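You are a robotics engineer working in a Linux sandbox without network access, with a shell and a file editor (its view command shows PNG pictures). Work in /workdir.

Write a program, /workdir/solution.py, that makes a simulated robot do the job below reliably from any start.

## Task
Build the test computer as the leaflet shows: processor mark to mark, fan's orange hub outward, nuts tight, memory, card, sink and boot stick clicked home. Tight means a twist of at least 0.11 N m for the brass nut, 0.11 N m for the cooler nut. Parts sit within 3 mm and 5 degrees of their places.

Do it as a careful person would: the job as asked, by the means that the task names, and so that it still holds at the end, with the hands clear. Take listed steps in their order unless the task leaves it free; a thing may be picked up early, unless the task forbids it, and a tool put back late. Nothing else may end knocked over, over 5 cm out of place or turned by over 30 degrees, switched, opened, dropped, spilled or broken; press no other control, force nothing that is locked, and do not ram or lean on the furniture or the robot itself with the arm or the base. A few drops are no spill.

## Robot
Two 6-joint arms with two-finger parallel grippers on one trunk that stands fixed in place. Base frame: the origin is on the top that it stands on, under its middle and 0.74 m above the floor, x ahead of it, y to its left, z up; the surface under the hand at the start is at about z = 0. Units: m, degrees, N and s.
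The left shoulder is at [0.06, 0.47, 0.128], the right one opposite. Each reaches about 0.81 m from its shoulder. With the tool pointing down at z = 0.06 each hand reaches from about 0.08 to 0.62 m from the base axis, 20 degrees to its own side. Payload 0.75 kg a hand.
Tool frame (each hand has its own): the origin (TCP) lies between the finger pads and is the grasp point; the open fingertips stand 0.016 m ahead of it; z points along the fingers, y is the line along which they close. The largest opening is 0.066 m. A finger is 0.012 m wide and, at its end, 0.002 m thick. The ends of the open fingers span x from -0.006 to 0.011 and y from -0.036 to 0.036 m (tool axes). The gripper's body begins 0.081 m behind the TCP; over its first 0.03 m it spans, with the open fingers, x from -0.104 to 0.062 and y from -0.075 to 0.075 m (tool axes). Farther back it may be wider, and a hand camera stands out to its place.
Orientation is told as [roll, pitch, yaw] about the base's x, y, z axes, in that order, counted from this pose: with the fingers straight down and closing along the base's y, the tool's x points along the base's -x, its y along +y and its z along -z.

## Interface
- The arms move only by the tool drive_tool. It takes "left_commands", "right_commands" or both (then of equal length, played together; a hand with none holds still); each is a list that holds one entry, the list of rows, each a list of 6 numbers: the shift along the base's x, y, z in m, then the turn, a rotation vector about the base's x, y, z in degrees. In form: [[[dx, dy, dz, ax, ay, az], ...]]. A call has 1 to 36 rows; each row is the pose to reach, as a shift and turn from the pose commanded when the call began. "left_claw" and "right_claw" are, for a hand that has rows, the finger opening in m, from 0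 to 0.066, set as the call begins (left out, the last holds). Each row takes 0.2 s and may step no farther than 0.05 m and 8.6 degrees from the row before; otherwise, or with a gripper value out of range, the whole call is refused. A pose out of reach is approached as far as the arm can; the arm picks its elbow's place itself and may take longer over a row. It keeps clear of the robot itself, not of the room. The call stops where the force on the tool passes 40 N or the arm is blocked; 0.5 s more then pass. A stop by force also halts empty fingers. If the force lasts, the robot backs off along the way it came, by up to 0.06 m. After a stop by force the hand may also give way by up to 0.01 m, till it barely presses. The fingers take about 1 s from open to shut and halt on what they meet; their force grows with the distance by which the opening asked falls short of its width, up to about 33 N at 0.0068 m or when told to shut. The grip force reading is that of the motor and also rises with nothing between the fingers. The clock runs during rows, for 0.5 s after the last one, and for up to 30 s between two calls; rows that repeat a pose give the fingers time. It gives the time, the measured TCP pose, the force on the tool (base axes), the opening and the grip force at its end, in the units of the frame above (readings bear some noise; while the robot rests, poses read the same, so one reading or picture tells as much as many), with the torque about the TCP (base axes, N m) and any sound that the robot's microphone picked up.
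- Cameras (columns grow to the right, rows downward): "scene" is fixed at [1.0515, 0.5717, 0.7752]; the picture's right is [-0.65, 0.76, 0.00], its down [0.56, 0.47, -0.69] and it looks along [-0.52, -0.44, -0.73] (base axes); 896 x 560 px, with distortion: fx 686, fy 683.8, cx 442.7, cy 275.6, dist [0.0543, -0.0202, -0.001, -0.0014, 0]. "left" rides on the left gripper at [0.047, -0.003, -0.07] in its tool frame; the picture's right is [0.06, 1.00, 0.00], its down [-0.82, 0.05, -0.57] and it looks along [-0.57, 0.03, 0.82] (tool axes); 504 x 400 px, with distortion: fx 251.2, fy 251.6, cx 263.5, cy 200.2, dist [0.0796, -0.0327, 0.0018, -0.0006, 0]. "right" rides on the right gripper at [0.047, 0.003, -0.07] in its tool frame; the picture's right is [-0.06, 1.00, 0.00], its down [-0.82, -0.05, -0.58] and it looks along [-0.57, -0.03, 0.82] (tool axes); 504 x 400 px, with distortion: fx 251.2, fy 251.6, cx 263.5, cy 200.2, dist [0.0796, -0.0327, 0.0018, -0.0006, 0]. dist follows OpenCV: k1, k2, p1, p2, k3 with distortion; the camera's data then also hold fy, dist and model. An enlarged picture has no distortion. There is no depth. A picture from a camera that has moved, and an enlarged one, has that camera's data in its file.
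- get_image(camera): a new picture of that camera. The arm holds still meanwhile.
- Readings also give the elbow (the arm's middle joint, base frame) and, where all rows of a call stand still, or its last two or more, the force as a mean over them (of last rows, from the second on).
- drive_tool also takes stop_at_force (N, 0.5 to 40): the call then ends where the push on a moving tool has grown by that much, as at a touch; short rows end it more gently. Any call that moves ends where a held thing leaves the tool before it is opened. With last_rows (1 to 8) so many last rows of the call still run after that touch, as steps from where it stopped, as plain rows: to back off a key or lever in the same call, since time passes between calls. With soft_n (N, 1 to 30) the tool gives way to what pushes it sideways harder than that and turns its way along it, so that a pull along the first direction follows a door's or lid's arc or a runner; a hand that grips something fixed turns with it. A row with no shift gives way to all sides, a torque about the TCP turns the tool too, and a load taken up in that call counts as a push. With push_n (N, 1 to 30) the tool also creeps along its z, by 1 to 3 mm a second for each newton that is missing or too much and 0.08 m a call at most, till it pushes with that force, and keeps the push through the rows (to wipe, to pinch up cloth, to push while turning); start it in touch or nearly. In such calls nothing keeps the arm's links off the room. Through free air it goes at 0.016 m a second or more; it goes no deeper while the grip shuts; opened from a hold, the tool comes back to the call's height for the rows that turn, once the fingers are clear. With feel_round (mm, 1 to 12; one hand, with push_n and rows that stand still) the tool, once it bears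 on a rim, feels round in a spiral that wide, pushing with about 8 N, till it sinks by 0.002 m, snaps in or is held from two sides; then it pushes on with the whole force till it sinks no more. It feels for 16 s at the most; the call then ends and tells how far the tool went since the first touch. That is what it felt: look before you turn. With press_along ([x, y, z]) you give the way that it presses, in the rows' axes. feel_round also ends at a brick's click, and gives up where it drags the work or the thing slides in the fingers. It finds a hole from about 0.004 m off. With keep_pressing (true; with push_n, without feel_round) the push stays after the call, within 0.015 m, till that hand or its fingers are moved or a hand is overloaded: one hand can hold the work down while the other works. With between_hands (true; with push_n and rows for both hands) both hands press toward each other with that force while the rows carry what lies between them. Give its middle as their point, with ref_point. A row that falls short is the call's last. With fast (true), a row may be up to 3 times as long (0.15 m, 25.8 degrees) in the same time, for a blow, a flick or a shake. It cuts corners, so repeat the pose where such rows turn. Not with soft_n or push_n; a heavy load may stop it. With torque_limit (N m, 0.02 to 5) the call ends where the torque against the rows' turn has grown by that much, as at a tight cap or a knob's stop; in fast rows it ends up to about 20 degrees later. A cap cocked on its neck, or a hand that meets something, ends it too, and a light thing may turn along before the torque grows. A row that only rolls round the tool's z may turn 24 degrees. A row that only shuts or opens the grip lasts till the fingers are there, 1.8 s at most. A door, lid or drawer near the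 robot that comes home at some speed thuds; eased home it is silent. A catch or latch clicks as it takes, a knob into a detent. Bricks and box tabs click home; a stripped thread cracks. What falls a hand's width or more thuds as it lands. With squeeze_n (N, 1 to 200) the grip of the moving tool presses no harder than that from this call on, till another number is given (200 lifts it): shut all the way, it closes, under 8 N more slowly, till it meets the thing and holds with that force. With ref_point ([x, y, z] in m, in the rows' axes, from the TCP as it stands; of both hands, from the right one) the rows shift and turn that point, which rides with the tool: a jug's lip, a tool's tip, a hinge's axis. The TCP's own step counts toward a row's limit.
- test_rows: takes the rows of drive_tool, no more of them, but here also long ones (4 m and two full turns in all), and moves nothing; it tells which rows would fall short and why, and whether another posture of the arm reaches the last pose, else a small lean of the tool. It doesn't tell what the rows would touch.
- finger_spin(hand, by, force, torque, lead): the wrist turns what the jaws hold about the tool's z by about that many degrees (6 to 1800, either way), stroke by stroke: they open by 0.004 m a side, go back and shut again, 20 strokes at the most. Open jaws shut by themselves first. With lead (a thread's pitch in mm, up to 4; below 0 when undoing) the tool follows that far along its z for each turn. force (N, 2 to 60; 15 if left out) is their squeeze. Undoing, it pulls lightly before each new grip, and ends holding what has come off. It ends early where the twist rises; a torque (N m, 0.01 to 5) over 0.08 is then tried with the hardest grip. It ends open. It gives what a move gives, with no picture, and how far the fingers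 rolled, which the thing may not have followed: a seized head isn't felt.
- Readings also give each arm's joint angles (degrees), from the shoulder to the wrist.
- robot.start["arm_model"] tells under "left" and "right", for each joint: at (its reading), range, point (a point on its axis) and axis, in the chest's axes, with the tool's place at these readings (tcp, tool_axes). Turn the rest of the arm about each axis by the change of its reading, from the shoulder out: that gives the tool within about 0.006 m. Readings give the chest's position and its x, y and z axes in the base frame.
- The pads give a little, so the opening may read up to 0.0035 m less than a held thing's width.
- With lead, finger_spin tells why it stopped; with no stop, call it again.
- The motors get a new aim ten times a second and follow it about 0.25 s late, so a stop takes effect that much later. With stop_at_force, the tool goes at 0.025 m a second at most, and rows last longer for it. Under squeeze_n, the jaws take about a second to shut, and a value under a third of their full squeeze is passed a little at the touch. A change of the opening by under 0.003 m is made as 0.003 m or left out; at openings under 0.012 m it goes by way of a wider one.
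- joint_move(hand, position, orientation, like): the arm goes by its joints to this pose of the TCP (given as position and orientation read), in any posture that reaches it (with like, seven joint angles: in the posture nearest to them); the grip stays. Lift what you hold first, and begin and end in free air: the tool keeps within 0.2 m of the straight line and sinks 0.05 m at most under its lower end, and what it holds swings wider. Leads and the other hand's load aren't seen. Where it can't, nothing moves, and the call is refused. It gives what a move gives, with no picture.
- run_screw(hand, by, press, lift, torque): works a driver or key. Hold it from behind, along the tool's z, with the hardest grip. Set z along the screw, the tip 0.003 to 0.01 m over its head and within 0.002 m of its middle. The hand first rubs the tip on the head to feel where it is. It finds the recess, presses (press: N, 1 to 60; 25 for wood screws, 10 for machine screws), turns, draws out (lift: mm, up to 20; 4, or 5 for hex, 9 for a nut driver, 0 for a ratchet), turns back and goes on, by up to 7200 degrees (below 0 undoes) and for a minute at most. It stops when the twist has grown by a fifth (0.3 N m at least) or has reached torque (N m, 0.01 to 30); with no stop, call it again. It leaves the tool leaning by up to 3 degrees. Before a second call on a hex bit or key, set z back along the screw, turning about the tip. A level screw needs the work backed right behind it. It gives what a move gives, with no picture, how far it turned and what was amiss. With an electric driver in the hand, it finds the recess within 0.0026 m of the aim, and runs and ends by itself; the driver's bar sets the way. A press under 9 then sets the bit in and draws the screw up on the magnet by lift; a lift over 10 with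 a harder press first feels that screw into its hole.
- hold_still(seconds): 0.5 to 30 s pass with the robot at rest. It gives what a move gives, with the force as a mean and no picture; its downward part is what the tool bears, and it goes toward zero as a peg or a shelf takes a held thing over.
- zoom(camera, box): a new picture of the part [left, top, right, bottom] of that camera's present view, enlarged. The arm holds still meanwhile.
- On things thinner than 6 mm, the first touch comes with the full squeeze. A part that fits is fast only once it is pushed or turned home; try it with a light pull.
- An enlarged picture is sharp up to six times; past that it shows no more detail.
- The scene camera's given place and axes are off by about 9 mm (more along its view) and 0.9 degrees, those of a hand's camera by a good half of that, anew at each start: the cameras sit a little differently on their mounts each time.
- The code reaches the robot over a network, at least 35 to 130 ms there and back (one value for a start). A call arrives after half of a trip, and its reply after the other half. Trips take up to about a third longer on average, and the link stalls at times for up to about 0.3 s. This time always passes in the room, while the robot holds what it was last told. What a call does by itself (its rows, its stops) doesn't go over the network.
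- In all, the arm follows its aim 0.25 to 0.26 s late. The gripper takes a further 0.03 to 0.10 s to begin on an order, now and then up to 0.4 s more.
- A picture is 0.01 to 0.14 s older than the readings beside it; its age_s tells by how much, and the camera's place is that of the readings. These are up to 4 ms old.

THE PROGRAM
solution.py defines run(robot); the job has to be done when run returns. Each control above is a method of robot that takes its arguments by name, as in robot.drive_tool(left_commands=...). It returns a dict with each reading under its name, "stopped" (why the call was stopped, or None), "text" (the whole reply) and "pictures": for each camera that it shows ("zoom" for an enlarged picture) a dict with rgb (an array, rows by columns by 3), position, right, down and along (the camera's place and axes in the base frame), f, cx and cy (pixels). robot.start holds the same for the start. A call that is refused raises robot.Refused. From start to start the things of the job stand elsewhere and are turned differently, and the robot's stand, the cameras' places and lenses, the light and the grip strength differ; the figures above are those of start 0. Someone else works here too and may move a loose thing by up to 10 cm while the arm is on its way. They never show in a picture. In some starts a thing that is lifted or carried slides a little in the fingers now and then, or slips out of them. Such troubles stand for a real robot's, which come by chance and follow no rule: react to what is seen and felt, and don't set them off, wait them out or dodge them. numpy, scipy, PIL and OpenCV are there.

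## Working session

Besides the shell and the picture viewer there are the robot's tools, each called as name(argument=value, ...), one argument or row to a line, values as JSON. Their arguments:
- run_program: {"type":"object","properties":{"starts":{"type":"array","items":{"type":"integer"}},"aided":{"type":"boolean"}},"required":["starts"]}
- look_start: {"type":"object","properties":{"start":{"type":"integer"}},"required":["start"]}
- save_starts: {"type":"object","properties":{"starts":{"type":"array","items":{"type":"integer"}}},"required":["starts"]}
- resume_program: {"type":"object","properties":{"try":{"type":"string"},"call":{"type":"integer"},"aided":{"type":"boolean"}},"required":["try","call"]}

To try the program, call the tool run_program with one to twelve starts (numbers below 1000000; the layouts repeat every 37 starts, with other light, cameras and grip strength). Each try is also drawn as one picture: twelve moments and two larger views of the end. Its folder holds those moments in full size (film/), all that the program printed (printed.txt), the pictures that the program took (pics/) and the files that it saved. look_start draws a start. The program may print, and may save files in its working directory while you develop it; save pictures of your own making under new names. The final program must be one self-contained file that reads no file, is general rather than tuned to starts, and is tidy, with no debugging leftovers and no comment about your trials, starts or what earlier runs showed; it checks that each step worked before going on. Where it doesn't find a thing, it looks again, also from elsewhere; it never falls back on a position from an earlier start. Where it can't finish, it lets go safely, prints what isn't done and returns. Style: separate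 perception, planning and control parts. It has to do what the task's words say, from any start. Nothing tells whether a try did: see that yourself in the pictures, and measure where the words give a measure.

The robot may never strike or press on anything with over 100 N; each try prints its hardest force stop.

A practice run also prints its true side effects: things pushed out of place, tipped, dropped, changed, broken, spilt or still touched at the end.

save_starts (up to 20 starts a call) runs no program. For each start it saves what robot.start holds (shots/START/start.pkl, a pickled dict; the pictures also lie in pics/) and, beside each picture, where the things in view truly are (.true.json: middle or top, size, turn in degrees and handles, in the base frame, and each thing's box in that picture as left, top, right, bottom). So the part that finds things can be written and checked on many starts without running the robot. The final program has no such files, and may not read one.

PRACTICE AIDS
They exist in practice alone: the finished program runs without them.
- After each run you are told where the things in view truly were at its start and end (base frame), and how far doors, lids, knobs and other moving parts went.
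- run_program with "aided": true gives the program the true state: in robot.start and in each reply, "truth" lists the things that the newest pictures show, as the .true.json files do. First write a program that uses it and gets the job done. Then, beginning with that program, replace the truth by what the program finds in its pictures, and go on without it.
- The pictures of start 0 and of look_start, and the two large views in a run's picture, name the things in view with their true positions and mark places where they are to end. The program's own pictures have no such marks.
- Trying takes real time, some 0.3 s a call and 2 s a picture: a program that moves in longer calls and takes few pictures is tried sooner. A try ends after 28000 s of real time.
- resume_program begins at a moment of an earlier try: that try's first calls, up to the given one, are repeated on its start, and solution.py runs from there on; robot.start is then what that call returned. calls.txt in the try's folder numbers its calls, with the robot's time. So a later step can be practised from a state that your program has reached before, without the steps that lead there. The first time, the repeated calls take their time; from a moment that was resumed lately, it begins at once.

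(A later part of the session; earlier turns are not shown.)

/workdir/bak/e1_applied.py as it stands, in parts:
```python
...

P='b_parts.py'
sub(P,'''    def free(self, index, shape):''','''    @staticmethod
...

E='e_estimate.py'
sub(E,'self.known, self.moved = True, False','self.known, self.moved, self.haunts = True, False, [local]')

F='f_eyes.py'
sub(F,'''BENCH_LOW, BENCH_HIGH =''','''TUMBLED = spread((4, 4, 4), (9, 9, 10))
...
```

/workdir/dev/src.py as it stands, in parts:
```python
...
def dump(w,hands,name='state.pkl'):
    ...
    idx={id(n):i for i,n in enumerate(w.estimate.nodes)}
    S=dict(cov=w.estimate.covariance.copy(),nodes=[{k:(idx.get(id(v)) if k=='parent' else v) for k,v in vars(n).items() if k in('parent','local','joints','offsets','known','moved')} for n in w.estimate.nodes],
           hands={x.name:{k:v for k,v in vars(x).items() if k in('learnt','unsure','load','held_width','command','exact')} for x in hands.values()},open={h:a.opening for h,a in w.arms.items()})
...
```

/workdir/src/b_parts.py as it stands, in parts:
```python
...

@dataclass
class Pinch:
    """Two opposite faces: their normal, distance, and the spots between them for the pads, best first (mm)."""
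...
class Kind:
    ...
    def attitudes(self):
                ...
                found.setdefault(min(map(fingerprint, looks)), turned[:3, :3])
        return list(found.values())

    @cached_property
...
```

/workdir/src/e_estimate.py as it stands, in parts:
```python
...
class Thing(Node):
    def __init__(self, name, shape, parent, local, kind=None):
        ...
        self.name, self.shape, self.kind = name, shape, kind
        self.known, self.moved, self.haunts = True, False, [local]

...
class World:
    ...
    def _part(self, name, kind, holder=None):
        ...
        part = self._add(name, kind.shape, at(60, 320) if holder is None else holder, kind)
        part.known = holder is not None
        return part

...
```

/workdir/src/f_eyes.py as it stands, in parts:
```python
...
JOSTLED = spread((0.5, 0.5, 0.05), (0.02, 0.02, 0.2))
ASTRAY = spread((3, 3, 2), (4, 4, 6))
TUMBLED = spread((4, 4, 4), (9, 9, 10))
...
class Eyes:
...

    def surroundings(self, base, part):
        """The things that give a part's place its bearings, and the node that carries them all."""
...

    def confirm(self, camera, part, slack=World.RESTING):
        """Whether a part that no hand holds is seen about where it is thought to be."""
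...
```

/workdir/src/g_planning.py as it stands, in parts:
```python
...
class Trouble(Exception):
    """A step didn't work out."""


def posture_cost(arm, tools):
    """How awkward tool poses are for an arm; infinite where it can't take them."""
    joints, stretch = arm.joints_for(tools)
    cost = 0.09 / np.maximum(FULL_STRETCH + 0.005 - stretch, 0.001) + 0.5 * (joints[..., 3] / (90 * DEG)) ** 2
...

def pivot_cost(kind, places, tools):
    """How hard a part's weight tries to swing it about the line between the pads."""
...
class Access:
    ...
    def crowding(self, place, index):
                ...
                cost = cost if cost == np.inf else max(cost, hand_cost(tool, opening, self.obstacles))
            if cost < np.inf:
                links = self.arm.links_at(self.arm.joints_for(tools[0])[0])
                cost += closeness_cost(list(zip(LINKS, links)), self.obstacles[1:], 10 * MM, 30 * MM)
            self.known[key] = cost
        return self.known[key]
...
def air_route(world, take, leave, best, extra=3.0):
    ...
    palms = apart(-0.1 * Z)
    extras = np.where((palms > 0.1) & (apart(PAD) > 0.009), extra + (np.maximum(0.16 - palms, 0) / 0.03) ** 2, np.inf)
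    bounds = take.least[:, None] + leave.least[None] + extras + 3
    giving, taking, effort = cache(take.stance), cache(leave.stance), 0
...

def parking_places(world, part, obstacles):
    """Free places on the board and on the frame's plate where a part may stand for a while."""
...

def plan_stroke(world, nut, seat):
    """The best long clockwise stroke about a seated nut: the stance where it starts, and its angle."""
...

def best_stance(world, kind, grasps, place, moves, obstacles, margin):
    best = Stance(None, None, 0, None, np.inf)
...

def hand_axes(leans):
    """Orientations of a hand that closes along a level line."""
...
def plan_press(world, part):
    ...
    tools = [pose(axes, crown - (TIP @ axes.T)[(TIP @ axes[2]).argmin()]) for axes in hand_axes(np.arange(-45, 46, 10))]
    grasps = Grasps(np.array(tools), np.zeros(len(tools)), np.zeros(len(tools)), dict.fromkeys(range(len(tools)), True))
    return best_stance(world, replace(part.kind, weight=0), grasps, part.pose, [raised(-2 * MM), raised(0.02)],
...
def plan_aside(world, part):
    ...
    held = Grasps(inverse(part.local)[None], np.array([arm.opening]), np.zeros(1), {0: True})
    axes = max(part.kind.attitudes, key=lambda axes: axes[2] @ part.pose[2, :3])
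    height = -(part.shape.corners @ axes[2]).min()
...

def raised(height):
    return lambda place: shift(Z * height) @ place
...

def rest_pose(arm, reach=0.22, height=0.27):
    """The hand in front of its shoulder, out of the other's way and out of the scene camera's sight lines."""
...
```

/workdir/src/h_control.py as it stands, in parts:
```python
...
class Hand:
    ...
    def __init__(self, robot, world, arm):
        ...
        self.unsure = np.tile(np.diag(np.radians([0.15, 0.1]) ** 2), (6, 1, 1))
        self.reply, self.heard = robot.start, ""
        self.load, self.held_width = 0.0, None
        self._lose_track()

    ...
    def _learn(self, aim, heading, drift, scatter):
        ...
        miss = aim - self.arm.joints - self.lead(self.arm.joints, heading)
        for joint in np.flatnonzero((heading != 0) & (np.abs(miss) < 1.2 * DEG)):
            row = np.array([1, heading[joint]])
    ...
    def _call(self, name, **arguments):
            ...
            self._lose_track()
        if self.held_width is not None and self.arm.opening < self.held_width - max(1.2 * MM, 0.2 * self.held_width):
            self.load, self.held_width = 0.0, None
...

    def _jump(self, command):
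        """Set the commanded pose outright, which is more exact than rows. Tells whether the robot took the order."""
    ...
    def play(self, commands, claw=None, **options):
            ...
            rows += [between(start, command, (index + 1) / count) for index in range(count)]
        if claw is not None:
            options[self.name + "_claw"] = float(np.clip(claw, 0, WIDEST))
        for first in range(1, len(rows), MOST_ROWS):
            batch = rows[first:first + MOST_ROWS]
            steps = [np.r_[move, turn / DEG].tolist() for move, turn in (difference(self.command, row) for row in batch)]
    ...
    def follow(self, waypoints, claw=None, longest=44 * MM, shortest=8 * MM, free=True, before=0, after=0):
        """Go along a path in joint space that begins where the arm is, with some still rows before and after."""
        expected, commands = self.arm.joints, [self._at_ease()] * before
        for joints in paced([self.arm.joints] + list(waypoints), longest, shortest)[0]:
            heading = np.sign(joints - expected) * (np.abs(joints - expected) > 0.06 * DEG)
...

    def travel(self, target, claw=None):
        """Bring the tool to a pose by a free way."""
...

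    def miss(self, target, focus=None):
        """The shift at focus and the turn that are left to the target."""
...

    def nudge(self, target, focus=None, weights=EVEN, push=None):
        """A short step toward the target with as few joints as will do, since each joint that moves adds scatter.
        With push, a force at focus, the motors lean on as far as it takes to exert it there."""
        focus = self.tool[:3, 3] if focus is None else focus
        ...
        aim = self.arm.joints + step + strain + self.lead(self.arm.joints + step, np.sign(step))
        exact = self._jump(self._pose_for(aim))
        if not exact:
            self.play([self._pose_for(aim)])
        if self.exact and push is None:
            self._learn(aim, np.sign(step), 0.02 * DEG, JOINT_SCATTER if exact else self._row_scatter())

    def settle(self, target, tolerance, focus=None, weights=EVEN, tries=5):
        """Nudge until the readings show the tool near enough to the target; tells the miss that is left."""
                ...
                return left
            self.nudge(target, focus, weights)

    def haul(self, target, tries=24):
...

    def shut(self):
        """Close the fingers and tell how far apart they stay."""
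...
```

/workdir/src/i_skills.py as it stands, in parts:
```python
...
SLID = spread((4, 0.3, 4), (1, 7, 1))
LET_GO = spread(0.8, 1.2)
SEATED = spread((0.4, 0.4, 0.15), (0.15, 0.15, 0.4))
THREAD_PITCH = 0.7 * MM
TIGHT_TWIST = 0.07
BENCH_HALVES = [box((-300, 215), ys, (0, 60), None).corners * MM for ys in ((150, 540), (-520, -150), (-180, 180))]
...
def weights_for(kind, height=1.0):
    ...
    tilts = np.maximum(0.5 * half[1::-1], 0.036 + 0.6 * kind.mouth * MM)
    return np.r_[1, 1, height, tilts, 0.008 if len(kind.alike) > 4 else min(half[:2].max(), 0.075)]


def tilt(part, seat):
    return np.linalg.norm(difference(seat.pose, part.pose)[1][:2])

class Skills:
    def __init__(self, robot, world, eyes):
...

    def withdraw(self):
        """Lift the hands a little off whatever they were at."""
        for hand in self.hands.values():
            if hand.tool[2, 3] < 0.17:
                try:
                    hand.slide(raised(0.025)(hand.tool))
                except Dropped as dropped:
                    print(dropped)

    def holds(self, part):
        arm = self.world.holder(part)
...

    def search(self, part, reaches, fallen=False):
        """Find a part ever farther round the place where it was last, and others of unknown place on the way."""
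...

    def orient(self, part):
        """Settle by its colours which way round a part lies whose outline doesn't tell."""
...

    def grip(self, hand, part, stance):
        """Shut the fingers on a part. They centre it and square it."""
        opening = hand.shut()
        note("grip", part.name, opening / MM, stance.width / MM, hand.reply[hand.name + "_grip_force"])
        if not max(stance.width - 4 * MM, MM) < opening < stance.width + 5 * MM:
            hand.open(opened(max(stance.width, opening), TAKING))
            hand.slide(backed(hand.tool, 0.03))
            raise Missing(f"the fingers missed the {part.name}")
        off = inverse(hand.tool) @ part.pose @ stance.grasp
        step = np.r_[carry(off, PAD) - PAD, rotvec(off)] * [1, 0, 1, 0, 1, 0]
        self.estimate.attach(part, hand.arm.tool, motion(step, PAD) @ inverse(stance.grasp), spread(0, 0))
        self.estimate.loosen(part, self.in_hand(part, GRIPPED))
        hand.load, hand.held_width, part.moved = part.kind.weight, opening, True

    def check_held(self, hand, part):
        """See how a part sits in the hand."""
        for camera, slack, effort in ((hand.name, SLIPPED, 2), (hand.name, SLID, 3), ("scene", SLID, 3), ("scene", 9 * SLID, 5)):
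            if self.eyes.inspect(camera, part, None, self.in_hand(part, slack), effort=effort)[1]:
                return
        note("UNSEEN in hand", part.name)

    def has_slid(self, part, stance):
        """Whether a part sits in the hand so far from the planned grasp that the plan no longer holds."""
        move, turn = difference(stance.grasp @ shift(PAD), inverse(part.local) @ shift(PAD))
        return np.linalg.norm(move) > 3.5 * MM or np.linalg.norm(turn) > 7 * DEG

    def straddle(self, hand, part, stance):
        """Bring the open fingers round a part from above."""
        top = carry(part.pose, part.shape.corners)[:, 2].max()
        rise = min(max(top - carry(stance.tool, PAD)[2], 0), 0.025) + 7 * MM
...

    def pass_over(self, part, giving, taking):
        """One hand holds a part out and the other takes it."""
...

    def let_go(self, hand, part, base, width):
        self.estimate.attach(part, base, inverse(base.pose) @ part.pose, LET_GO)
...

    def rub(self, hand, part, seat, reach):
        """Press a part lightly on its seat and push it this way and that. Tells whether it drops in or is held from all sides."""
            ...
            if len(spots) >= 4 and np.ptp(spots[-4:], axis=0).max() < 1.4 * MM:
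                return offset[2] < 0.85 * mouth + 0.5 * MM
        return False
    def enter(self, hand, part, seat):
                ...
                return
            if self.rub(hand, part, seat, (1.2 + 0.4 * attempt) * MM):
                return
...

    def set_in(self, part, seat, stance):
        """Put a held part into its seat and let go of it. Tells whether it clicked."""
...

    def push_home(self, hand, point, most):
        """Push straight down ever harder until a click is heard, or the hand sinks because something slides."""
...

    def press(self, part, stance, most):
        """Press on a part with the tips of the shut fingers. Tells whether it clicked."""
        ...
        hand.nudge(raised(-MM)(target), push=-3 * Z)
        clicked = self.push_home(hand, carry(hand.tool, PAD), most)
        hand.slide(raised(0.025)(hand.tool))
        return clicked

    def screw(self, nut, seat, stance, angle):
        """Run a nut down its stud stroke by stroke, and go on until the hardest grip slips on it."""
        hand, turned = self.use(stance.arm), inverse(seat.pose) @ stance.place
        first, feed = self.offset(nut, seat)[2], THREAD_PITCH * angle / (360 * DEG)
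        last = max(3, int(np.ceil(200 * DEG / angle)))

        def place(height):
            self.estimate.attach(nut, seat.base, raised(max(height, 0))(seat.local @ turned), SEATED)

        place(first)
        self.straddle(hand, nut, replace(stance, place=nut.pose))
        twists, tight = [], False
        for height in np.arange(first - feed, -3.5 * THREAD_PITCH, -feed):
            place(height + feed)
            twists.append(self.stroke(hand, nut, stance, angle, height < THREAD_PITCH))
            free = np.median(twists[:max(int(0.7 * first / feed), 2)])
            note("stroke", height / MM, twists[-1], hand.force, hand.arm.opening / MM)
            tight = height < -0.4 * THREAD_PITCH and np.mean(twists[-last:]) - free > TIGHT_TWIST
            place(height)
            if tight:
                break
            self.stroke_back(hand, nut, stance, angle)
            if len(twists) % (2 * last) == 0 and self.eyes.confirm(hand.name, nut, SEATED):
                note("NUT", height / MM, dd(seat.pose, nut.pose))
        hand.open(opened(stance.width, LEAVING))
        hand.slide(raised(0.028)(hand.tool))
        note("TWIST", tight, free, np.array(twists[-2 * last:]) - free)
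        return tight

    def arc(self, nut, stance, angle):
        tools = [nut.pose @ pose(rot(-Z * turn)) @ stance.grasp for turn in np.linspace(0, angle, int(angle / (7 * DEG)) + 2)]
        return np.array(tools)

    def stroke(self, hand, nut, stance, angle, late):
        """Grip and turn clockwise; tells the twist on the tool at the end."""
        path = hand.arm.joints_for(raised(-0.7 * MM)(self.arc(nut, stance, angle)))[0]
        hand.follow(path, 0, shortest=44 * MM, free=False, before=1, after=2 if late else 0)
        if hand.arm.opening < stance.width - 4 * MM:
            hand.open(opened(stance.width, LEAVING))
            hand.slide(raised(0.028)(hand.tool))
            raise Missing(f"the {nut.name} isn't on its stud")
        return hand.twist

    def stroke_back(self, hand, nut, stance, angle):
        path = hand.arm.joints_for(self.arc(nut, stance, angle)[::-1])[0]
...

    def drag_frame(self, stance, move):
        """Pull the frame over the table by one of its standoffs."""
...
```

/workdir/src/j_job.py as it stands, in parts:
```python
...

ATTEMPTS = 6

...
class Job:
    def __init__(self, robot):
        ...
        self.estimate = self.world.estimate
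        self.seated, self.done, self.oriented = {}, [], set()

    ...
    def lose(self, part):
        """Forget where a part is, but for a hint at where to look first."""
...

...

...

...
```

```bash
cd /workdir; cat > /tmp/e2.py <<'EOF'
from ed import *
H='h_control.py'
sub(H,"(np.abs(miss) < 1.2 * DEG)","(np.abs(miss) < 0.9 * DEG)")
sub(H,"self.load, self.held_width = 0.0, None\n        self._lose_track()","self.load, self.held_width, self.pushing = 0.0, None, False\n        self._lose_track()")
cut(H,"        if self.held_width is not None and self.arm.opening <","    def _jump",'''        if self.held_width is not None:
            if self.arm.opening < self.held_width - max(1.2 * MM, 0.3 * self.held_width):
                self.load, self.held_width = 0.0, None
                raise Dropped(f"it slipped out of the {self.name} hand")
            if "left the tool" in self.reply["text"]:
                self.shut()
                raise Trouble(f"it came loose in the {self.name} hand")
        return done

''')
sub(H,'''        if claw is not None:
            options[self.name + "_claw"] = float(np.clip(claw, 0, WIDEST))
''','''        if claw is not None:
            overrun = MM if 0 < claw < self.arm.opening - 3 * MM else 0
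            options[self.name + "_claw"] = float(np.clip(claw + overrun, 0, WIDEST))
''')
cut(H,"    def travel(","    def miss(",'''    def get_clear(self, opening, room=8 * MM):
        """Draw back until the hand has some room round it, also with its fingers at another opening."""
        waypoints = way_out(self.world, self.arm, max(opening, self.arm.opening), room)
        if waypoints:
            self.follow(waypoints)

    def travel(self, target, claw=None):
        """Bring the tool to a pose by a free way. The fingers move only where they have room for it."""
        if claw is not None and abs(claw - self.arm.opening) < 1.5 * MM:
            claw = None
        if claw is not None:
            router = Router(self.world, self.arm, max(self.arm.opening, claw))
            if min(router.room(self.arm.joints), router.room(self.arm.joints_for(target)[0])) < 8 * MM:
                self.get_clear(claw)
                self.play([self.command], claw)
                claw = None
        for _ in range(3):
            router = Router(self.world, self.arm, max(self.arm.opening, claw or 0))
            waypoints, shortfall = router.way(self.arm.joints, self.arm.joints_for(target)[0])
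            if shortfall > router.MARGIN:
                raise Trouble(f"no free way for the {self.name} arm")
            note("travel", self.name, len(waypoints), shortfall / MM) if shortfall > 0 else None
            done = self.follow(waypoints[1:], claw)
            if not self.exact:
                self._jump(self._at_ease())
            if done or np.linalg.norm(self.miss(target) * EVEN) < 8 * MM:
                return
        raise Trouble(f"the {self.name} arm is blocked")

''')
sub(H,'''    def nudge(self, target, focus=None, weights=EVEN, push=None):
        """A short step toward the target with as few joints as will do, since each joint that moves adds scatter.
        With push, a force at focus, the motors lean on as far as it takes to exert it there."""''','''    def nudge(self, target, focus=None, weights=EVEN, push=None, wary=False):
        """A short step toward the target with as few joints as will do, since each joint that moves adds scatter.
        With push, a force at focus, the motors lean on as far as it takes to exert it there.
        A wary step may land on something, so nothing is learnt from it if it ends too high."""''')
sub(H,'''        exact = self._jump(self._pose_for(aim))
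        if not exact:
            self.play([self._pose_for(aim)])
        if self.exact and push is None:
''','''        self.pushing = push is not None
        exact = self._jump(self._pose_for(aim))
        if not exact:
            self.play([self._pose_for(aim)])
        if self.exact and push is None and not (wary and self.miss(target, focus)[2] < -2 * MM):
''')
sub(H,"weights=EVEN, tries=5):","weights=EVEN, tries=5, wary=False):")
sub(H,"            self.nudge(target, focus, weights)\n","            self.nudge(target, focus, weights, wary=wary)\n")
cut(H,"    def shut(",None,'''    def ease(self):
        """Stop pushing, so that the hand doesn't lunge once it is free."""
        if self.pushing and not self._jump(self._at_ease()):
            self.play([self._at_ease()])
        self.pushing = False

    def shut(self):
        """Close the fingers and tell how far apart they stay."""
        self.ease()
        self.play([self._at_ease()], 0)
        return self.arm.opening

    def open(self, opening):
        self.pushing |= self.load > 0.5
        self.load, self.held_width = 0.0, None
        self.ease()
        self.play([self._at_ease()], opening)
''')
sub(H,'''        expected, commands = self.arm.joints, [self._at_ease()] * before
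''','''        expected, commands, self.pushing = self.arm.joints, [self._at_ease()] * before, False
''')

G='g_planning.py'
sub(G,'''    """A step didn't work out."""
''','''    """A step didn't work out."""


class NoRoute(Trouble):
    """No grasp brings a part from where it is to its seat."""
''')
sub(G,'''def pivot_cost(''','''def roomy_opening(world, part, stance, tools=None):
    """A comfortable opening for fingers in a stance, or as near to it as the things round them allow."""
    obstacles = world.bodies([part]) + [(part.shape, stance.place)]
    for margin in np.array([7, 5.5, 4]) * MM:
        opening = opened(stance.width, margin + 2.5 * MM)
        hands = [body for tool in ([stance.tool] if tools is None else tools)
                 for height in (0, 0.012) for body in hand_bodies(raised(height)(tool), opening)]
        if gap(skin(hands), obstacles, MM) > 0.15 * MM:
            return opened(stance.width, margin)
    return opened(stance.width, TAKING)


def pivot_cost(''')
sub(G,'''            if cost < np.inf:
                links =''','''            if cost < np.inf:
                shut = hand_bodies(tools[0], self.grasps.widths[index])[:2]
                cost = max(cost, 0.5 * closeness_cost(shut, self.obstacles, 0.3 * MM, 2.5 * MM))
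                links =''')
sub(G,'''@dataclass
class Route:''','''class Anyhow:
    """Stands in for an Access where an arm only holds a part for a while, so that its grasp has to suit no place."""

    def __init__(self, arm, kind, obstacles):
        self.arm, self.kind, self.grasps, self.obstacles = arm, kind, kind.grasps, obstacles
        self.least = kind.grasps.costs / 2

    def stance(self, index):
        cost = self.least[index] if self.grasps.free(index, self.kind.shape) else np.inf
        return Stance(self.arm, self.grasps.tools[index], self.grasps.widths[index], None, cost)


@dataclass
class Route:''')
sub(G,'''    extras = np.where((palms > 0.1) & (apart(PAD) > 0.009), extra + (np.maximum(0.16 - palms, 0) / 0.03) ** 2, np.inf)
''','''    crossed = np.abs(take.grasps.tools[:, :3, 1] @ leave.grasps.tools[:, :3, 1].T) < 0.2
    crossed &= take.grasps.tools[:, :3, 2] @ leave.grasps.tools[:, :3, 2].T < -0.5
    extras = extra + (np.maximum(0.16 - palms, 0) / 0.03) ** 2
    extras = np.where((palms > 0.1) & (crossed | (apart(PAD) > 0.009)), extras, np.inf)
''')
cut(G,"def parking_places(","def plan_stroke(",'''def relay_route(world, take, leave):
    """The other hand holds the part for a while, so that the first one can take it anew."""
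    helper = Anyhow(world.other(take.arm), take.kind, leave.obstacles)
    for _ in range(4):
        onward = air_route(world, helper, leave, NO_ROUTE)
        if not onward.stances:
            break
        unlike = np.abs(helper.grasps.tools - onward.stances[0].grasp)
        chosen = copy(helper)
        chosen.least = np.where(unlike.max(axis=(1, 2)) == 0, helper.least, np.inf)
        there = air_route(world, take, chosen, NO_ROUTE)
        if there.stances:
            return Route(there.stances + onward.stances[1:], there.extra + onward.extra, True)
        helper.least = np.where((unlike[:, :3, 3].max(axis=1) < 6 * MM) & (unlike.max(axis=(1, 2)) < 0.4), np.inf, helper.least)
    return NO_ROUTE


def stands_firm(relief, shape, place):
    """Whether a shape is borne on all sides of its middle, even if it is set down a little off."""
    foot = shape.skin[shape.skin[:, 2] < 0.3 * MM] @ place[:3, :3].T
    reaches = foot @ np.array([rot(Z * turn * DEG)[0] for turn in range(0, 360, 30)]).T
    borne = [relief.under(place[:3, 3] + foot + 3 * MM * slip) > place[2, 3] - MM for slip in (X, -X, Y, -Y)]
    return all(each.any() and reaches[each].max(axis=0).min() > 3.5 * MM for each in borne)


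def parking_places(world, part, obstacles):
    """Free places on the board and on the frame's plate where a part may stand for a while."""
    bases = [world.frame.pose @ at(*spot) for spot in PLATE_SPOTS]
    if world.board.parent is world.frame:
        flat = part.shape.high[2] < 0.02
        bases += [world.board.pose @ at(*spot) for spot in BOARD_SPOTS + (PEDESTALS if flat else ())]
    if world.cooler.parent is world.board and part.kind.size < 0.015:
        bases.append(world.cooler.pose @ at(z=106.1))
    places = [base @ at(yaw=yaw) for base in bases for yaw in np.arange(0, 360 / len(part.kind.alike), 15)]
    points, relief = part.shape.skin[::len(part.shape.skin) // 500 + 1], Relief(obstacles, BENCH_LOW, BENCH_HIGH)
    return [place for place in places if gap(carry(place, points) + 2.5 * MM * Z, obstacles, 2.4 * MM) >= 2.4 * MM
            and stands_firm(relief, part.shape, place)]


def held_grasp(world, part):
    return Grasps(inverse(part.local)[None], np.array([world.holder(part).opening + MM]), np.zeros(1), {0: True})


def takings(world, part, grasps, obstacles):
    """Each arm's access to a part where it lies. The fingers may cant one that has play in its holder."""
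    cants = (0, -part.kind.play, part.kind.play) if part.kind.play and not part.moved else (0,)
    places = [part.pose @ turn_about(Y * cant * DEG, 3.5 * MM * Z) for cant in cants]
    return [Access(arm, part.kind, grasps, places, [raised(0), raised(0.03)], obstacles, TAKING) for arm in world.arms.values()]


def plan_route(world, part, seat):
    """The easiest way to bring a part from where it lies, or from the hand that has it, to its seat."""
    kind, obstacles, holder = part.kind, world.bodies(world.family(part)), world.holder(part)
    parking = cache(lambda: parking_places(world, part, obstacles) if kind.stands else [])

    def leaving(arm, grasps):
        moves = [raised(kind.let_go * MM), raised((kind.mouth + 10) * MM)]
        return Access(arm, kind, grasps, [seat.pose @ turn for turn in kind.alike], moves, obstacles, LEAVING)

    def better(best, takes):
        for take in takes:
            best = direct_route(take, leaves[take.arm] if take.grasps is kind.grasps else leaving(take.arm, take.grasps), best)
        for take, leave in sorted(product(takes, leaves.values()), key=lambda pair: pair[0].least.min() + pair[1].least.min()):
            least = take.least.min() + leave.least.min()
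            if least + 7 < best.cost and parking():
                drop = Access(take.arm, kind, take.grasps, parking(), [raised(0)], obstacles, LEAVING)
                lift = Access(leave.arm, kind, leave.grasps, parking(), [raised(0)], obstacles, TAKING)
                best = set_down_route(take, drop, lift, leave, best)
            if take.arm is not leave.arm and least + 9 < best.cost:
                best = air_route(world, take, leave, best, 6.0 if kind.stands else 3.0)
        return best

    leaves = {arm: leaving(arm, kind.grasps) for arm in world.arms.values()}
    if holder:
        takes = [Access(holder, kind, held_grasp(world, part), [part.pose], [raised(0)], [], 0)]
        takes[0].rough[:] = 0
    else:
        takes = takings(world, part, kind.grasps, obstacles)
    best = better(NO_ROUTE, takes)
    lying = not holder and part.moved and best.cost > 25 and kind.lying_grasps(part.pose)
    if lying:
        takes = takings(world, part, lying, obstacles) + takes
        best = better(best, takes[:2])
    for take in takes:
        if not best.stances and take.least.min() + leaves[take.arm].least.min() < 30:
            best = relay_route(world, take, leaves[take.arm])
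    if not best.stances:
        raise NoRoute(f"no way to bring the {part.name} to its place")
    return best


''')
cut(G,"def best_stance(","def hand_axes(",'''def best_stance(accesses):
    best = Stance(None, None, 0, None, np.inf)
    for access in accesses:
        bounds = access.least
        for index in np.argsort(bounds):
            if bounds[index] >= best.cost:
                break
            best = min(best, access.stance(index), key=lambda stance: stance.cost)
    if best.arm is None:
        raise Trouble("no room for the hand")
    return best


def stance_at(world, tools, width, place, moves, obstacles, margin):
    """The best of some tool poses, given relative to a place, for either arm."""
    grasps = Grasps(np.array(tools), np.full(len(tools), width), np.zeros(len(tools)), dict.fromkeys(range(len(tools)), True))
    weightless = replace(COIN, weight=0)
    return best_stance(Access(arm, weightless, grasps, [place], moves, obstacles, margin) for arm in world.arms.values())


''')
cut(G,"    grasps = Grasps(np.array(tools), np.zeros(len(tools))","def raised(",'''    return stance_at(world, tools, 0, part.pose, [raised(-2 * MM), raised(0.02)], world.bodies([part]), 0)


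def plan_drag(world):
    """How to pull the frame a little nearer to the arms by a standoff: a stance and the move, or None."""
    x, y = carry(inverse(world.stand.pose), world.frame.pose[:3, 3])[:2]
    if x < 0.43:
        return None
    obstacles = world.bodies([world.frame]) + [(Shape(world.frame.shape.solids[1:3]), world.frame.pose)]
    for standoff in np.array(STANDOFFS[:2] if y > -0.03 else STANDOFFS[1::-1]) * MM:
        move = np.r_[unit(standoff - [0.005, 0.01]), 0] * min(1.1 * (x - 0.41), 0.036)
        tools = [pose(axes, np.r_[standoff, 0.0205] - axes @ PAD) for axes in hand_axes(np.arange(-40, 41, 10))]
        with suppress(Trouble):
            return stance_at(world, tools, 8.5 * MM, world.frame.pose, [raised(0), partial(np.dot, shift(move))],
                             obstacles, 2 * TAKING), move
    return None


def plan_pick(world, part):
    """A stance for taking a part up at all."""
    obstacles = world.bodies([part])
    return best_stance(take for grasps in (part.kind.grasps, part.kind.lying_grasps(part.pose)) if grasps
                       for take in takings(world, part, grasps, obstacles))


def plan_aside(world, part):
    """A stance for leaving a held part in its holder, or else on a free spot of the table, as upright as may be."""
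    arm, obstacles = world.holder(part), world.bodies(world.family(part))
    choices = [[part.holder]] if part.holder is not None else []
    for _, attitudes in groupby(part.kind.attitudes_by_height, lambda axes: round(axes[2, 2])):
        places = [at(x, y * arm.side, yaw=yaw) @ pose(axes, -Z * (part.shape.corners @ axes[2]).min())
                  for axes in attitudes for x, y, yaw in product((-230, -180, -60, 40), (170, 300, 400, 500), (0, 120, 240))]
        choices.append([place for place in places
                        if gap(carry(place, part.shape.skin[::4]) + 9 * MM * Z, obstacles, 8 * MM) >= 8 * MM])
    for places in filter(None, choices):
        stance = Access(arm, part.kind, held_grasp(world, part), places, [raised(0), raised(0.03)], obstacles, LEAVING).stance(0)
        if stance.cost < 30:
            return stance
    raise Trouble(f"no place to put the {part.name} down")


''')
sub(G,"def rest_pose(",'''def way_out(world, arm, opening, room):
    """A short straight move to where the hand has some room at an opening. Empty if none is needed, or none is found."""
    now, then = Router(world, arm, arm.opening), Router(world, arm, opening)
    tool, least = arm.tool.pose, min(now.room(arm.joints) - 1.5 * MM, room)
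    if then.room(arm.joints) >= room:
        return []
    ways = (Z, unit(Z - tool[:3, 2]), unit(Z + 0.8 * unit(arm.shoulder.pose[:3, 3] - tool[:3, 3])))
    for distance, way in product((0.02, 0.04, 0.07, 0.11, 0.16), ways):
        waypoints = line(arm, tool, shift(way * distance) @ tool)
        if then.room(waypoints[-1]) >= room and min(map(now.room, waypoints)) >= least:
            return waypoints
    return []


def rest_pose(''')
E='e_estimate.py'
sub(E,"self.known, self.moved, self.haunts = True, False, [local]","self.known, self.moved, self.holder, self.haunts = True, False, None, []")
sub(E,"        part.known = holder is not None\n","        if holder is not None:\n            part.holder, part.haunts = holder, [holder]\n        part.known = holder is not None\n")
P='b_parts.py'
sub(P,"        return list(found.values())\n","        return sorted(found.values(), key=lambda axes: -round(axes[2, 2]))\n")
sub(G,"part.kind.attitudes_by_height","part.kind.attitudes")
EOF
./py /tmp/e2.py; head -14 src/a_geometry.py
```

```text
from copy import copy
from dataclasses import dataclass, field, replace
from functools import cache, cached_property
from itertools import product

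import cv2
import numpy as np
from scipy.spatial import ConvexHull
from scipy.spatial.transform import Rotation

# ======================================================================================
# Geometry
# ======================================================================================
```

```bash
cd /workdir; sed -n 29,39p src/b_models.py; cat > /tmp/e3.py <<'EOF'
from ed import *
sub('a_geometry.py','''from copy import copy
from dataclasses import dataclass, field, replace
from functools import cache, cached_property
from itertools import product
''','''from contextlib import suppress
from copy import copy
from dataclasses import dataclass, field, replace
from functools import cache, cached_property, partial
from itertools import groupby, product
''')
G='g_planning.py'
sub(G,'''    return [Access(arm, part.kind, grasps, places, [raised(0), raised(0.03)], obstacles, TAKING) for arm in world.arms.values()]
''','''    takes = [Access(arm, part.kind, grasps, places, [raised(0), raised(0.03)], obstacles, TAKING) for arm in world.arms.values()]
    for take in takes:
        take.rough[1:] += 2
    return takes
''')
F='f_eyes.py'
cut(F,"    def surroundings(","    def confirm(",'''    def bearings(self, view, base, part):
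        """Fit what is round a part's place on a base. Tells whether that was seen."""
        world = self.world
        if base is world.table:
            return self.measure(view, base, self.fixtures([part]))
        on_frame = [thing for thing in world.family(world.frame) if thing is not part]
        on_board = [thing for thing in on_frame if world.board in thing.lineage()]
        seen = bool(on_board) and self.measure(view, world.board, on_board)
        if base is world.frame:
            self.estimate.loosen(world.board, JOSTLED * bool(on_board))
            seen |= self.measure(view, base, [thing for thing in on_frame if thing not in on_board])
        return seen

    def inspect(self, camera, part, base, slack=None, places=(), effort=1, least=0.45):
        """One picture of a part, of other places for it and of what is round them. Tells what of it was seen."""
        view = self.close_up(camera, part.shape, (part.pose, *places), 0.025 if effort < 5 else 0.06)
        placed = base is not None and self.bearings(view, base, part)
        return placed, self.measure(view, part, slack=slack, effort=effort, least=least)

    def find_frame(self):
        """Find the frame anew in the scene camera's view, even if it has been moved."""
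        frame = self.world.frame
        view = self.close_up("scene", frame.shape, [frame.pose], 0.06)
        return any(self.measure(view, frame, slack=slack, effort=effort, least=0.5) for slack, effort in ((16 * JOSTLED, 3), (SHOVED, 12)))

''')
sub(F,"ASTRAY = ","SHOVED = spread((45, 45, 0.05), (0.02, 0.02, 8))\nASTRAY = ")

S='i_skills.py'
sub(S,"LET_GO = ","SWUNG = spread((10, 0.3, 10), (1, 22, 1))\nLET_GO = ")
sub(S,"TIGHT_TWIST = 0.07","TIGHT_TWIST = 0.08")
sub(S,"else min(half[:2].max(), 0.075)]","else np.clip(half[:2].max(), 0.022, 0.075)]")
cut(S,"def tilt(part, seat)","class Skills",'''def clearance(part, seat):
    """How high a part stands above its seat, at the highest corner of its foot."""
    corners = part.shape.corners
    foot = [part.kind.middle] if len(part.kind.alike) > 4 else corners[corners[:, 2] < part.kind.middle[2]]
    return (carry(part.pose, np.array(foot)) - carry(seat.pose, np.array(foot)))[:, 2].max()


''')
cut(S,"    def withdraw(","    def holds(",'''    def withdraw(self):
        """Lift the hands off whatever they were at."""
        for hand in self.hands.values():
            with suppress(Trouble):
                if hand.tool[2, 3] < 0.17:
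                    hand.slide(raised(0.02)(hand.tool))
                hand.get_clear(0, 12 * MM)

''')
cut(S,"    def search(","    def orient(",'''    def examine(self, part):
        """Look at a part from several sides to learn just how it lies. Tells whether it is really there."""
        sights = [self.eyes.sight_of("scene", part)]
        for side in (1, -1):
            camera = self.look_at(part.middle, 0.14 + 1.2 * part.kind.size, unit(0.2 * X + 0.5 * side * Y - Z))
            if camera:
                sights.insert(0, self.eyes.sight_of(camera, part))
        return self.eyes.locate(part, sights)

    def search(self, part, reaches, fallen=False):
        """Find a part ever farther round the place where it was last, and others of unknown place on the way."""
        near, last, ruled_out = part.middle * [1, 1, 0], part.pose, []
        for reach in reaches:
            for camera, view in self.views(near, reach):
                self.eyes.measure(view, self.world.table, self.eyes.fixtures(), effort=2)
                self.eyes.spot(camera, view, [part] if fallen else self.world.unknown, near, reach, fallen, ruled_out)
                if part.known and (not fallen or self.examine(part)):
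                    return
                if part.known:
                    ruled_out.append(part.middle)
                    part.known, part.local = False, last
        raise Missing(f"the {part.name} isn't found")

''')
cut(S,"    def grip(","    def has_slid(",'''    def grip(self, hand, part, stance):
        """Shut the fingers on a part. They centre it and square it."""
        before, opening = hand.arm.opening, hand.shut()
        note("grip", part.name, opening / MM, stance.width / MM, hand.reply[hand.name + "_grip_force"])
        if not max(stance.width - 4 * MM, MM) < opening < stance.width + 4 * MM:
            hand.open(before)
            hand.slide(backed(hand.tool, 0.03) if self.world.holder(part) else raised(0.03)(hand.tool))
            raise Missing(f"the fingers missed the {part.name}")
        off = inverse(hand.tool) @ part.pose @ stance.grasp
        step = np.r_[carry(off, PAD) - PAD, rotvec(off)] * [1, 0, 1, 0, 1, 0]
        self.estimate.attach(part, hand.arm.tool, motion(step, PAD) @ inverse(stance.grasp), spread(0, 0))
        self.estimate.loosen(part, self.in_hand(part, GRIPPED))
        hand.load, hand.held_width, part.moved = part.kind.weight, min(opening, stance.width), True

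    def check_held(self, hand, part):
        """See how a part sits in the hand, even if it has slid or swung. One that the fingers hide counts as unmoved."""
        before = part.local
        for camera, slack, effort in ((hand.name, SLIPPED, 2), (hand.name, SLID, 3), ("scene", SLID, 3),
                                      (hand.name, SWUNG, 8), ("scene", SWUNG, 8)):
            if slack is SWUNG:
                hand.shut()
            if self.eyes.inspect(camera, part, None, self.in_hand(part, slack), effort=effort, least=0.45 + 0.007 * effort)[1]:
                if gap(PAD[None], [(part.shape, part.local)], 0.01) < 6 * MM or part.kind is CONTACT_FRAME:
                    return
                self.estimate.attach(part, part.parent, before, spread(0, 0))
                self.estimate.loosen(part, self.in_hand(part, GRIPPED))
        note("UNSEEN in hand", part.name)

''')
cut(S,"    def straddle(","    def pass_over(",'''    def straddle(self, hand, part, stance, opening):
        """Bring the open fingers round a part from above. Tips that are to end close over the ground feel for it."""
        grasp, top = inverse(part.pose) @ stance.tool, carry(part.pose, part.shape.corners)[:, 2].max()
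        rise = min(max(top - carry(stance.tool, PAD)[2], 0), 0.025) + 8 * MM
        hand.travel(raised(rise + 13 * MM)(stance.tool), opening)
        for attempt in range(3):
            if not self.eyes.confirm(hand.name, part):
                raise Missing(f"the {part.name} isn't where it was")
            target = part.pose @ grasp
            tips = carry(target, np.r_[TIP + Y * opening / 2, TIP - Y * opening / 2])
            grounded = gap(tips - 1.7 * MM * Z, self.world.bodies([part]), MM) < 0
            hand.settle(raised(rise)(target), 1.2 * MM, weights=EVEN * [1, 1, 0.4, 1, 1, 1])
            hand.nudge(raised(MM * (1 + grounded))(target), wary=True)
            if hand.miss(target)[2] > -5.5 * MM:
                left = hand.settle(raised(MM * grounded)(target), 0.6 * MM, carry(target, PAD), tries=3, wary=True)
                if grounded:
                    hand.nudge(raised(-MM)(target), push=-1.5 * Z)
                note("at grasp", left / MM, grounded, hand.miss(target)[:3] / MM, hand.force)
                if hand.miss(target)[2] > -(2.2 + 0.5 * attempt) * MM:
                    return
            note("BLOCKED", hand.miss(target)[:3] / MM, hand.force)
            hand.nudge(raised(rise + 10 * MM)(target))
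        raise Missing(f"the fingers don't get round the {part.name}")

    def take(self, part, stance):
        hand = self.use(stance.arm)
        self.straddle(hand, part, stance, roomy_opening(self.world, part, stance))
        part.haunts.append(part.pose)
        self.grip(hand, part, stance)
        hand.slide(raised(0.03)(hand.tool))
        self.check_held(hand, part)
        note("taken", hand.force, hand.arm.opening / MM, dd(inverse(stance.grasp), part.local))

''')
cut(S,"    def let_go(","    def rub(",'''    def part_with(self, hand, part, opening):
        """Open the fingers and lift them clear of a part."""
        hand.open(opening)
        above = carry(part.pose, part.shape.corners)[:, 2].max() - carry(hand.tool, TIP)[:, 2].min()
        hand.slide(raised(np.clip(above + 0.012, 0.028, 0.05))(hand.tool))

    def let_go(self, hand, part, base, width):
        stance = Stance(hand.arm, inverse(part.local), width, part.pose, 0)
        self.estimate.attach(part, base, inverse(base.pose) @ part.pose, LET_GO)
        self.part_with(hand, part, roomy_opening(self.world, part, stance))

    def set_down(self, part, stance, base, height=14 * MM):
        """Leave a held part on something for a while."""
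        hand, seat = self.use(stance.arm), Seat(base, inverse(base.pose) @ stance.place)
        hand.travel(self.tool_for(part, raised(height)(seat.pose)))
        self.sight(hand, part, seat, 1)
        self.hover(hand, part, seat, height - 11 * MM, tolerance=MM)
        part.haunts.append(seat.pose)
        for _ in range(3):
            if self.lower(hand, part, seat, -0.5 * MM, 1.5)[2] < 1.5 * MM:
                break
        self.let_go(hand, part, base, stance.width)
        if seat.local[2, 2] > 0.99:
            self.estimate.attach(part, base, upright(part.local, seat.local), LET_GO)

    def park(self, part, stance):
        board, frame = self.world.board, self.world.frame
        self.set_down(part, stance, board if board.parent is frame else frame)

    def put_aside(self, part):
        """Put a held part back into its holder, or lay it on the bare table."""
        self.set_down(part, plan_aside(self.world, part), self.world.table, 0.035)

''')
sub(S,"    def rub(self, hand, part, seat, reach):","    def rub(self, hand, part, seat, reach, slack):")
sub(S,"return offset[2] < 0.85 * mouth + 0.5 * MM","return offset[2] < 0.4 * mouth + 0.6 * part.kind.snug * MM + slack")
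sub(S,"(1.2 + 0.4 * attempt) * MM):","(1.2 + 0.4 * attempt) * MM, (0.3 + 0.25 * attempt) * MM):")
cut(S,"    def set_in(","    def push_home(",'''    def approach(self, hand, part, seat):
        """Bring a held part close over its seat, and see how the two stand to each other."""
        mouth, aside = part.kind.mouth * MM, seat.pose[:3, :3] @ part.kind.aside * MM
        for _ in range(3):
            hand.travel(self.tool_for(part, shift(aside + Z * (mouth + 14 * MM)) @ seat.pose))
            if self.sight(hand, part, seat):
                self.hover(hand, part, seat, mouth + 4 * MM, aside / 3, MM)
                self.sight(hand, part, seat)
                return
            self.eyes.find_frame()
        raise Trouble(f"the place for the {part.name} isn't seen")

    def set_in(self, part, seat, stance):
        """Put a held part into its seat and let go of it. Tells whether it clicked."""
        hand, kind = self.use(stance.arm), part.kind
        bottom = max(kind.let_go, kind.snug) * MM
        self.approach(hand, part, seat)
        part.haunts.append(raised(kind.snug * MM)(seat.pose))
        hand.heard = ""
        for attempt in range(3):
            self.enter(hand, part, seat)
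            for force in (2, 3, 5):
                if self.offset(part, seat)[2] > bottom + 4 * MM:
                    self.lower(hand, part, seat, bottom + 2 * MM, force)
            for force in (0,) if kind.let_go else (4, 6):
                if self.lower(hand, part, seat, bottom - 0.5 * MM, force)[2] < bottom + MM:
                    break
            clicked = kind.clicks and self.push_home(hand, part.pose[:3, 3])
            if clicked or self.offset(part, seat)[2] < bottom + (1.2 + 0.7 * attempt + 0.5 * kind.let_go) * MM:
                self.let_go(hand, part, seat.base, stance.width)
                return clicked
            note("STUCK", dd(seat.pose, part.pose))
            hand.nudge(self.tool_for(part, raised((kind.mouth + 4) * MM)(seat.pose)))
            self.sight(hand, part, seat, slack=SLID)
        raise Trouble(f"the {part.name} sticks in its place")

    def review(self, camera, part, seat, height):
        """Look how a part sits that has been let go, and tell whether it is in its seat, at a height above it."""
        expected = raised(height)(seat.local)
        self.estimate.attach(part, seat.base, expected, restated(spread(1.2, 1.8), np.eye(3), part.kind.middle))
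        self.estimate.loosen(self.world.frame, JOSTLED)
        seen = [self.eyes.inspect(name, part, seat.base, effort=2)[1] for name in (camera, "scene")]
        if not any(seen) and not self.eyes.confirm(camera, part, ASTRAY):
            raise Missing(f"the {part.name} isn't seen in its place")
        most = min(0.65 * (part.kind.mouth * MM - height) + 0.3 * MM, 3.5 * MM)
        sits = np.linalg.norm(self.offset(part, seat)[:2]) < 2.8 * MM and clearance(part, seat) - height < most
        note("REVIEW", part.name, seen, sits, height / MM, clearance(part, seat) / MM, dd(seat.pose, part.pose))
        return sits

    def note_seated(self, part, seat, height=0.0):
        """From now on take a part to sit squarely in its seat, within the seat's play."""
        play = np.clip(part.local[:3, 3] - seat.local[:3, 3], -0.5 * MM, 0.5 * MM) * [1, 1, 0]
        self.estimate.attach(part, seat.base, shift(play + Z * height) @ seat.local, SEATED)

''')
sub(S,'''    def push_home(self, hand, point, most):''','''    def push_home(self, hand, point, most=48):''')
sub(S,'''    def press(self, part, stance, most):''','''    def press(self, part, stance, most=48):''')
sub(S,'''        clicked = self.push_home(hand, carry(hand.tool, PAD), most)
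''','''        clicked = self.push_home(hand, carry(hand.tool, PAD), most)
        hand.ease()
''')
cut(S,"    def screw(","    def arc(",'''    def screw(self, nut, seat, stance, angle):
        """Run a nut down its stud stroke by stroke, and go on until the hardest grip slips on it."""
        hand, turned = self.use(stance.arm), inverse(seat.pose) @ stance.place
        first, feed = self.offset(nut, seat)[2], THREAD_PITCH * angle / (360 * DEG)
        last = max(3, int(np.ceil(200 * DEG / angle)))

        def place(height):
            self.estimate.attach(nut, seat.base, raised(max(height, 0))(seat.local @ turned), SEATED)

        place(0)
        opening = roomy_opening(self.world, nut, replace(stance, place=nut.pose), self.arc(nut, stance, angle))
        opening = min(opening, opened(stance.width, 4 * MM))
        place(first)
        self.straddle(hand, nut, replace(stance, place=nut.pose), opening)
        twists, tight = [], False
        for height in np.arange(first - feed, -3.5 * THREAD_PITCH, -feed):
            place(height + feed)
            twists.append(self.stroke(hand, nut, stance, angle, height < THREAD_PITCH))
            if hand.arm.opening < stance.width - 4 * MM:
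                self.part_with(hand, nut, opening)
                raise Missing(f"the {nut.name} isn't on its stud")
            free = np.median(twists[:max(int(0.7 * first / feed), 2)]) if first > 2 * THREAD_PITCH else hand.free_twist
            note("stroke", height / MM, twists[-1], hand.force, hand.arm.opening / MM)
            tight = height < -0.4 * THREAD_PITCH and np.median(twists[-last:]) - free > TIGHT_TWIST
            place(height)
            if tight:
                break
            hand.follow(hand.arm.joints_for(self.arc(nut, stance, angle)[::-1])[0], opening, shortest=44 * MM, before=2)
            if len(twists) % (2 * last) == 0 and self.eyes.confirm(hand.name, nut, SEATED):
                note("NUT", height / MM, dd(seat.pose, nut.pose))
        hand.free_twist = free
        self.part_with(hand, nut, opening)
        note("TWIST", tight, free, opening / MM, np.array(twists[-2 * last:]) - free)
        return tight

''')
cut(S,"        if hand.arm.opening < stance.width - 4 * MM:\n            hand.open(","    def drag_frame(",'''        return hand.twist

''')
sub('h_control.py','''        self.reply, self.heard = robot.start, ""
''','''        self.reply, self.heard, self.free_twist = robot.start, "", 0.08
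''')
J='j_job.py'
sub(J,"ATTEMPTS = 6","ATTEMPTS = 8")
cut(J,"    def bring(","    def finish(",'''    def bring(self, part, seat):
        """Carry a part to its seat, by way of the other hand or of a place to stand if need be. Tells the last stance."""
        world, skills = self.world, self.skills
        for _ in range(8):
            try:
                route = plan_route(world, part, seat)
            except NoRoute:
                if world.holder(part):
                    skills.put_aside(part)
                    raise
                skills.take(part, plan_pick(world, part))
                continue
            note("ROUTE", part.name, [(s.arm.name[0], round(s.cost), round(np.degrees(np.arccos(-s.tool[2, 2]))) if s.place is not None else 0) for s in route.stances], route.in_air)
            stances = route.stances
            if not world.holder(part):
                skills.take(part, stances[0])
                if skills.has_slid(part, stances[0]):
                    continue
            if len(stances) == 2:
                return stances[1]
            if not route.in_air:
                skills.park(part, stances[1])
                continue
            skills.pass_over(part, stances[1], stances[2])
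            if len(stances) == 4 and not skills.has_slid(part, stances[3]):
                return stances[3]
        raise Trouble(f"the {part.name} doesn't get nearer to its place")

    def nearest_seat(self, part, seat):
        """Of the ways in which a part may sit in a seat, the one nearest to how it lies."""
        turn = max(part.kind.alike, key=lambda turn: np.trace(inverse(seat.pose @ turn) @ part.pose))
        return Seat(seat.base, seat.local @ turn)

    def lies_in(self, part, seat):
        move, turn = difference(self.nearest_seat(part, seat).pose, part.pose)
        return np.linalg.norm(move[:2]) < 2 * MM and move[2] < 0.4 * (part.kind.mouth + 1.5 * part.kind.snug) * MM and (
            np.linalg.norm(turn[:2] if part.kind.screws else turn) < (10 if part.kind is COIN else 4) * DEG)

    def place(self, part, seat):
        """Put a part into its seat and click it home if it is of that kind."""
        world, skills, kind = self.world, self.skills, part.kind
        height = kind.snug * MM
        if len(kind.twins) > 1 and part not in self.oriented:
            skills.orient(part)
            self.oriented.add(part)
        if not world.holder(part) and self.lies_in(part, seat):
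            seat, clicked, sits = self.nearest_seat(part, seat), False, True
            self.estimate.attach(part, seat.base, raised(height)(seat.local), LET_GO)
        else:
            stance = self.bring(part, seat)
            seat = Seat(seat.base, inverse(seat.base.pose) @ stance.place)
            clicked = skills.set_in(part, seat, stance)
            sits = clicked or skills.review(stance.arm.name, part, seat, height)
        near = np.linalg.norm(skills.offset(part, seat)) < height + 4 * MM
        if not clicked and not kind.screws and sits == kind.clicks and near:
            stance = plan_press(world, part)
            clicked = skills.press(part, stance, 56 if sits else 8)
            sits = clicked or skills.review(stance.arm.name, part, seat, height)
            self.pressed.append(part)
        silent = kind.clicks and self.pressed.count(part) > 1 and clearance(part, seat) < 0.5 * height + 0.5 * MM
        if not sits or kind.clicks and not clicked and not silent:
            raise Trouble(f"the {part.name} isn't home")
        skills.note_seated(part, seat, height * kind.screws)
        self.seated[part] = seat

    def tighten(self, nut):
        """Turn a nut until it is felt to be tight and seen to be down."""
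        skills, seat = self.skills, self.seated[nut]
        for attempt in range(3):
            stance, angle = plan_stroke(self.world, nut, seat)
            note("STROKE", stance.arm.name, angle / DEG, np.degrees(np.arccos(-stance.tool[2, 2])))
            tight = skills.screw(nut, seat, stance, angle)
            skills.review(stance.arm.name, nut, seat, 0)
            offset = skills.offset(nut, seat)
            if np.linalg.norm(offset[:2]) > 3 * MM or offset[2] > nut.kind.mouth * MM - MM:
                raise Missing(f"the {nut.name} isn't on its stud")
            down = offset[2] < (1.0 + 0.4 * tight) * MM
            skills.note_seated(nut, seat, 0 if down else offset[2])
            if down and (tight or attempt):
                return
        raise Trouble(f"the {nut.name} doesn't come tight")

    def carry_out(self, step):
        """Do one step, and try again from how things then stand whenever it goes wrong."""
        part = self.choose(step)
        for attempt in range(ATTEMPTS):
            try:
                if not part.known:
                    self.skills.search(part, [0.17, 2.0], fallen=attempt > 0)
                if part not in self.seated:
                    self.place(part, step.seat)
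                if part.kind.screws:
                    self.tighten(part)
                self.done.append(step)
                return
            except Trouble as trouble:
                print(f"{step.title}: {trouble}")
                note("TROUBLE", repr(trouble))
                self.skills.withdraw()
                if not self.skills.holds(part) and (part not in self.seated or isinstance(trouble, Missing)):
                    self.lose(part)
                    self.eyes.find_frame()
        raise Trouble(f"giving up on the {step.title}")

''')
sub(J,"self.seated, self.done, self.oriented = {}, [], set()","self.seated, self.done, self.oriented, self.pressed = {}, [], set(), []")
sub(J,'''                for part in self.world.family(arm.tool):
                    self.skills.put_aside(part)
''','''                for part in filter(self.skills.holds, self.world.family(arm.tool)):
                    self.skills.put_aside(part)
''')
sub(J,'''        self.estimate.attach(part, self.world.table, part.pose, ASTRAY)
''','''        part.haunts.append(part.pose)
        self.estimate.attach(part, self.world.table, part.pose, ASTRAY)
''')
EOF
./py /tmp/e3.py; sed -i "s/'known','moved')}/'known','moved','haunts')}/" dev/src.py; time ./py dev/feas.py 450,-60,-32,17 500,40,-34,-13 497,-20,-34,-13
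```

```text
def pocket(centre, half, span, wall, chamfer, colour, floor=HOLE):
    """An open box whose mouth is chamfered."""
    (x, y), (half_x, half_y), (foot, top) = centre, half, span
    profile = [(0, foot), (0, top), (wall - chamfer, top), (wall, top - 1.3 * chamfer), (wall, foot)]
    solids = [box(about(x, half_x - wall / 2), about(y, half_y - wall / 2), (foot, foot + 0.3), floor, False)]
    for side in (1, -1):
        for corners in ([[x + side * (half_x - d), y + end * half_y, z] for d, z in profile for end in (1, -1)],
                        [[x + end * half_x, y + side * (half_y - d), z] for d, z in profile for end in (1, -1)]):
            solids.append(Solid(np.array(corners), colour))
    return solids

450 -60 -32 17 total 590 104s: board:r4/2@15 nutA:NONE[r180@0 3](13s) nutB:NONE[l75@23 10](14s) coin:lr^12/3@30 sink:ll29/13@30(14s) cpu:lr14/3@30 cf:lr19/3@30(23s) cooler:lr11/2@15 cn+:NONE[l60@30 10](14s) cn-:NONE[r45@45 13](14s) fan:lr10/2@23 mem2:lr^14/4@15 mem0:lr^14/3@15 card:r4/2@15 nutP:NONE[l180@0 4](8s) boot:lr^13/3@38 dr1:l4/3@23 dr2:l3/2@23
500 40 -34 -13 total 716 94s: board:r14/7@30 nutA:NONE[r165@0 3](12s) nutB:NONE[l60@23 12](12s) coin:lr^19/6@45 sink:ll27/9@38(9s) cpu:lr20/4@38 cf:lr30/6@45(20s) cooler:NONE cn+:NONE[l52@30 12](12s) cn-:NONE[r45@45 14](12s) fan:lr17/4@38 mem2:lr^19/4@23 mem0:lr^17/4@15 card:r6/4@30 nutP:NONE[l180@0 3](8s) boot:lr^16/5@45 dr1:l4/2@23 dr2:l3/2@15
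497 -20 -34 -13 total 761 73s: board:r12/7@15 nutA:NONE[r165@0 3](9s) nutB:NONE[l38@23 20](9s) coin:lr^17/4@30 sink:NONE(8s) cpu:lr20/3@38 cf:NONE(19s) cooler:lr14/3@23 cn+:NONE[l45@30 14](9s) cn-:NONE[r45@45 14](9s) fan:lr14/3@23 mem2:lr^20/4@15 mem0:lr^19/4@15 card:r4/3@15 nutP:NONE[l135@15 5](6s) boot:lr^15/3@38 dr1:l5/4@23 dr2:l4/3@23
real	4m31.998s
user	4m30.602s
sys	0m0.971s
```

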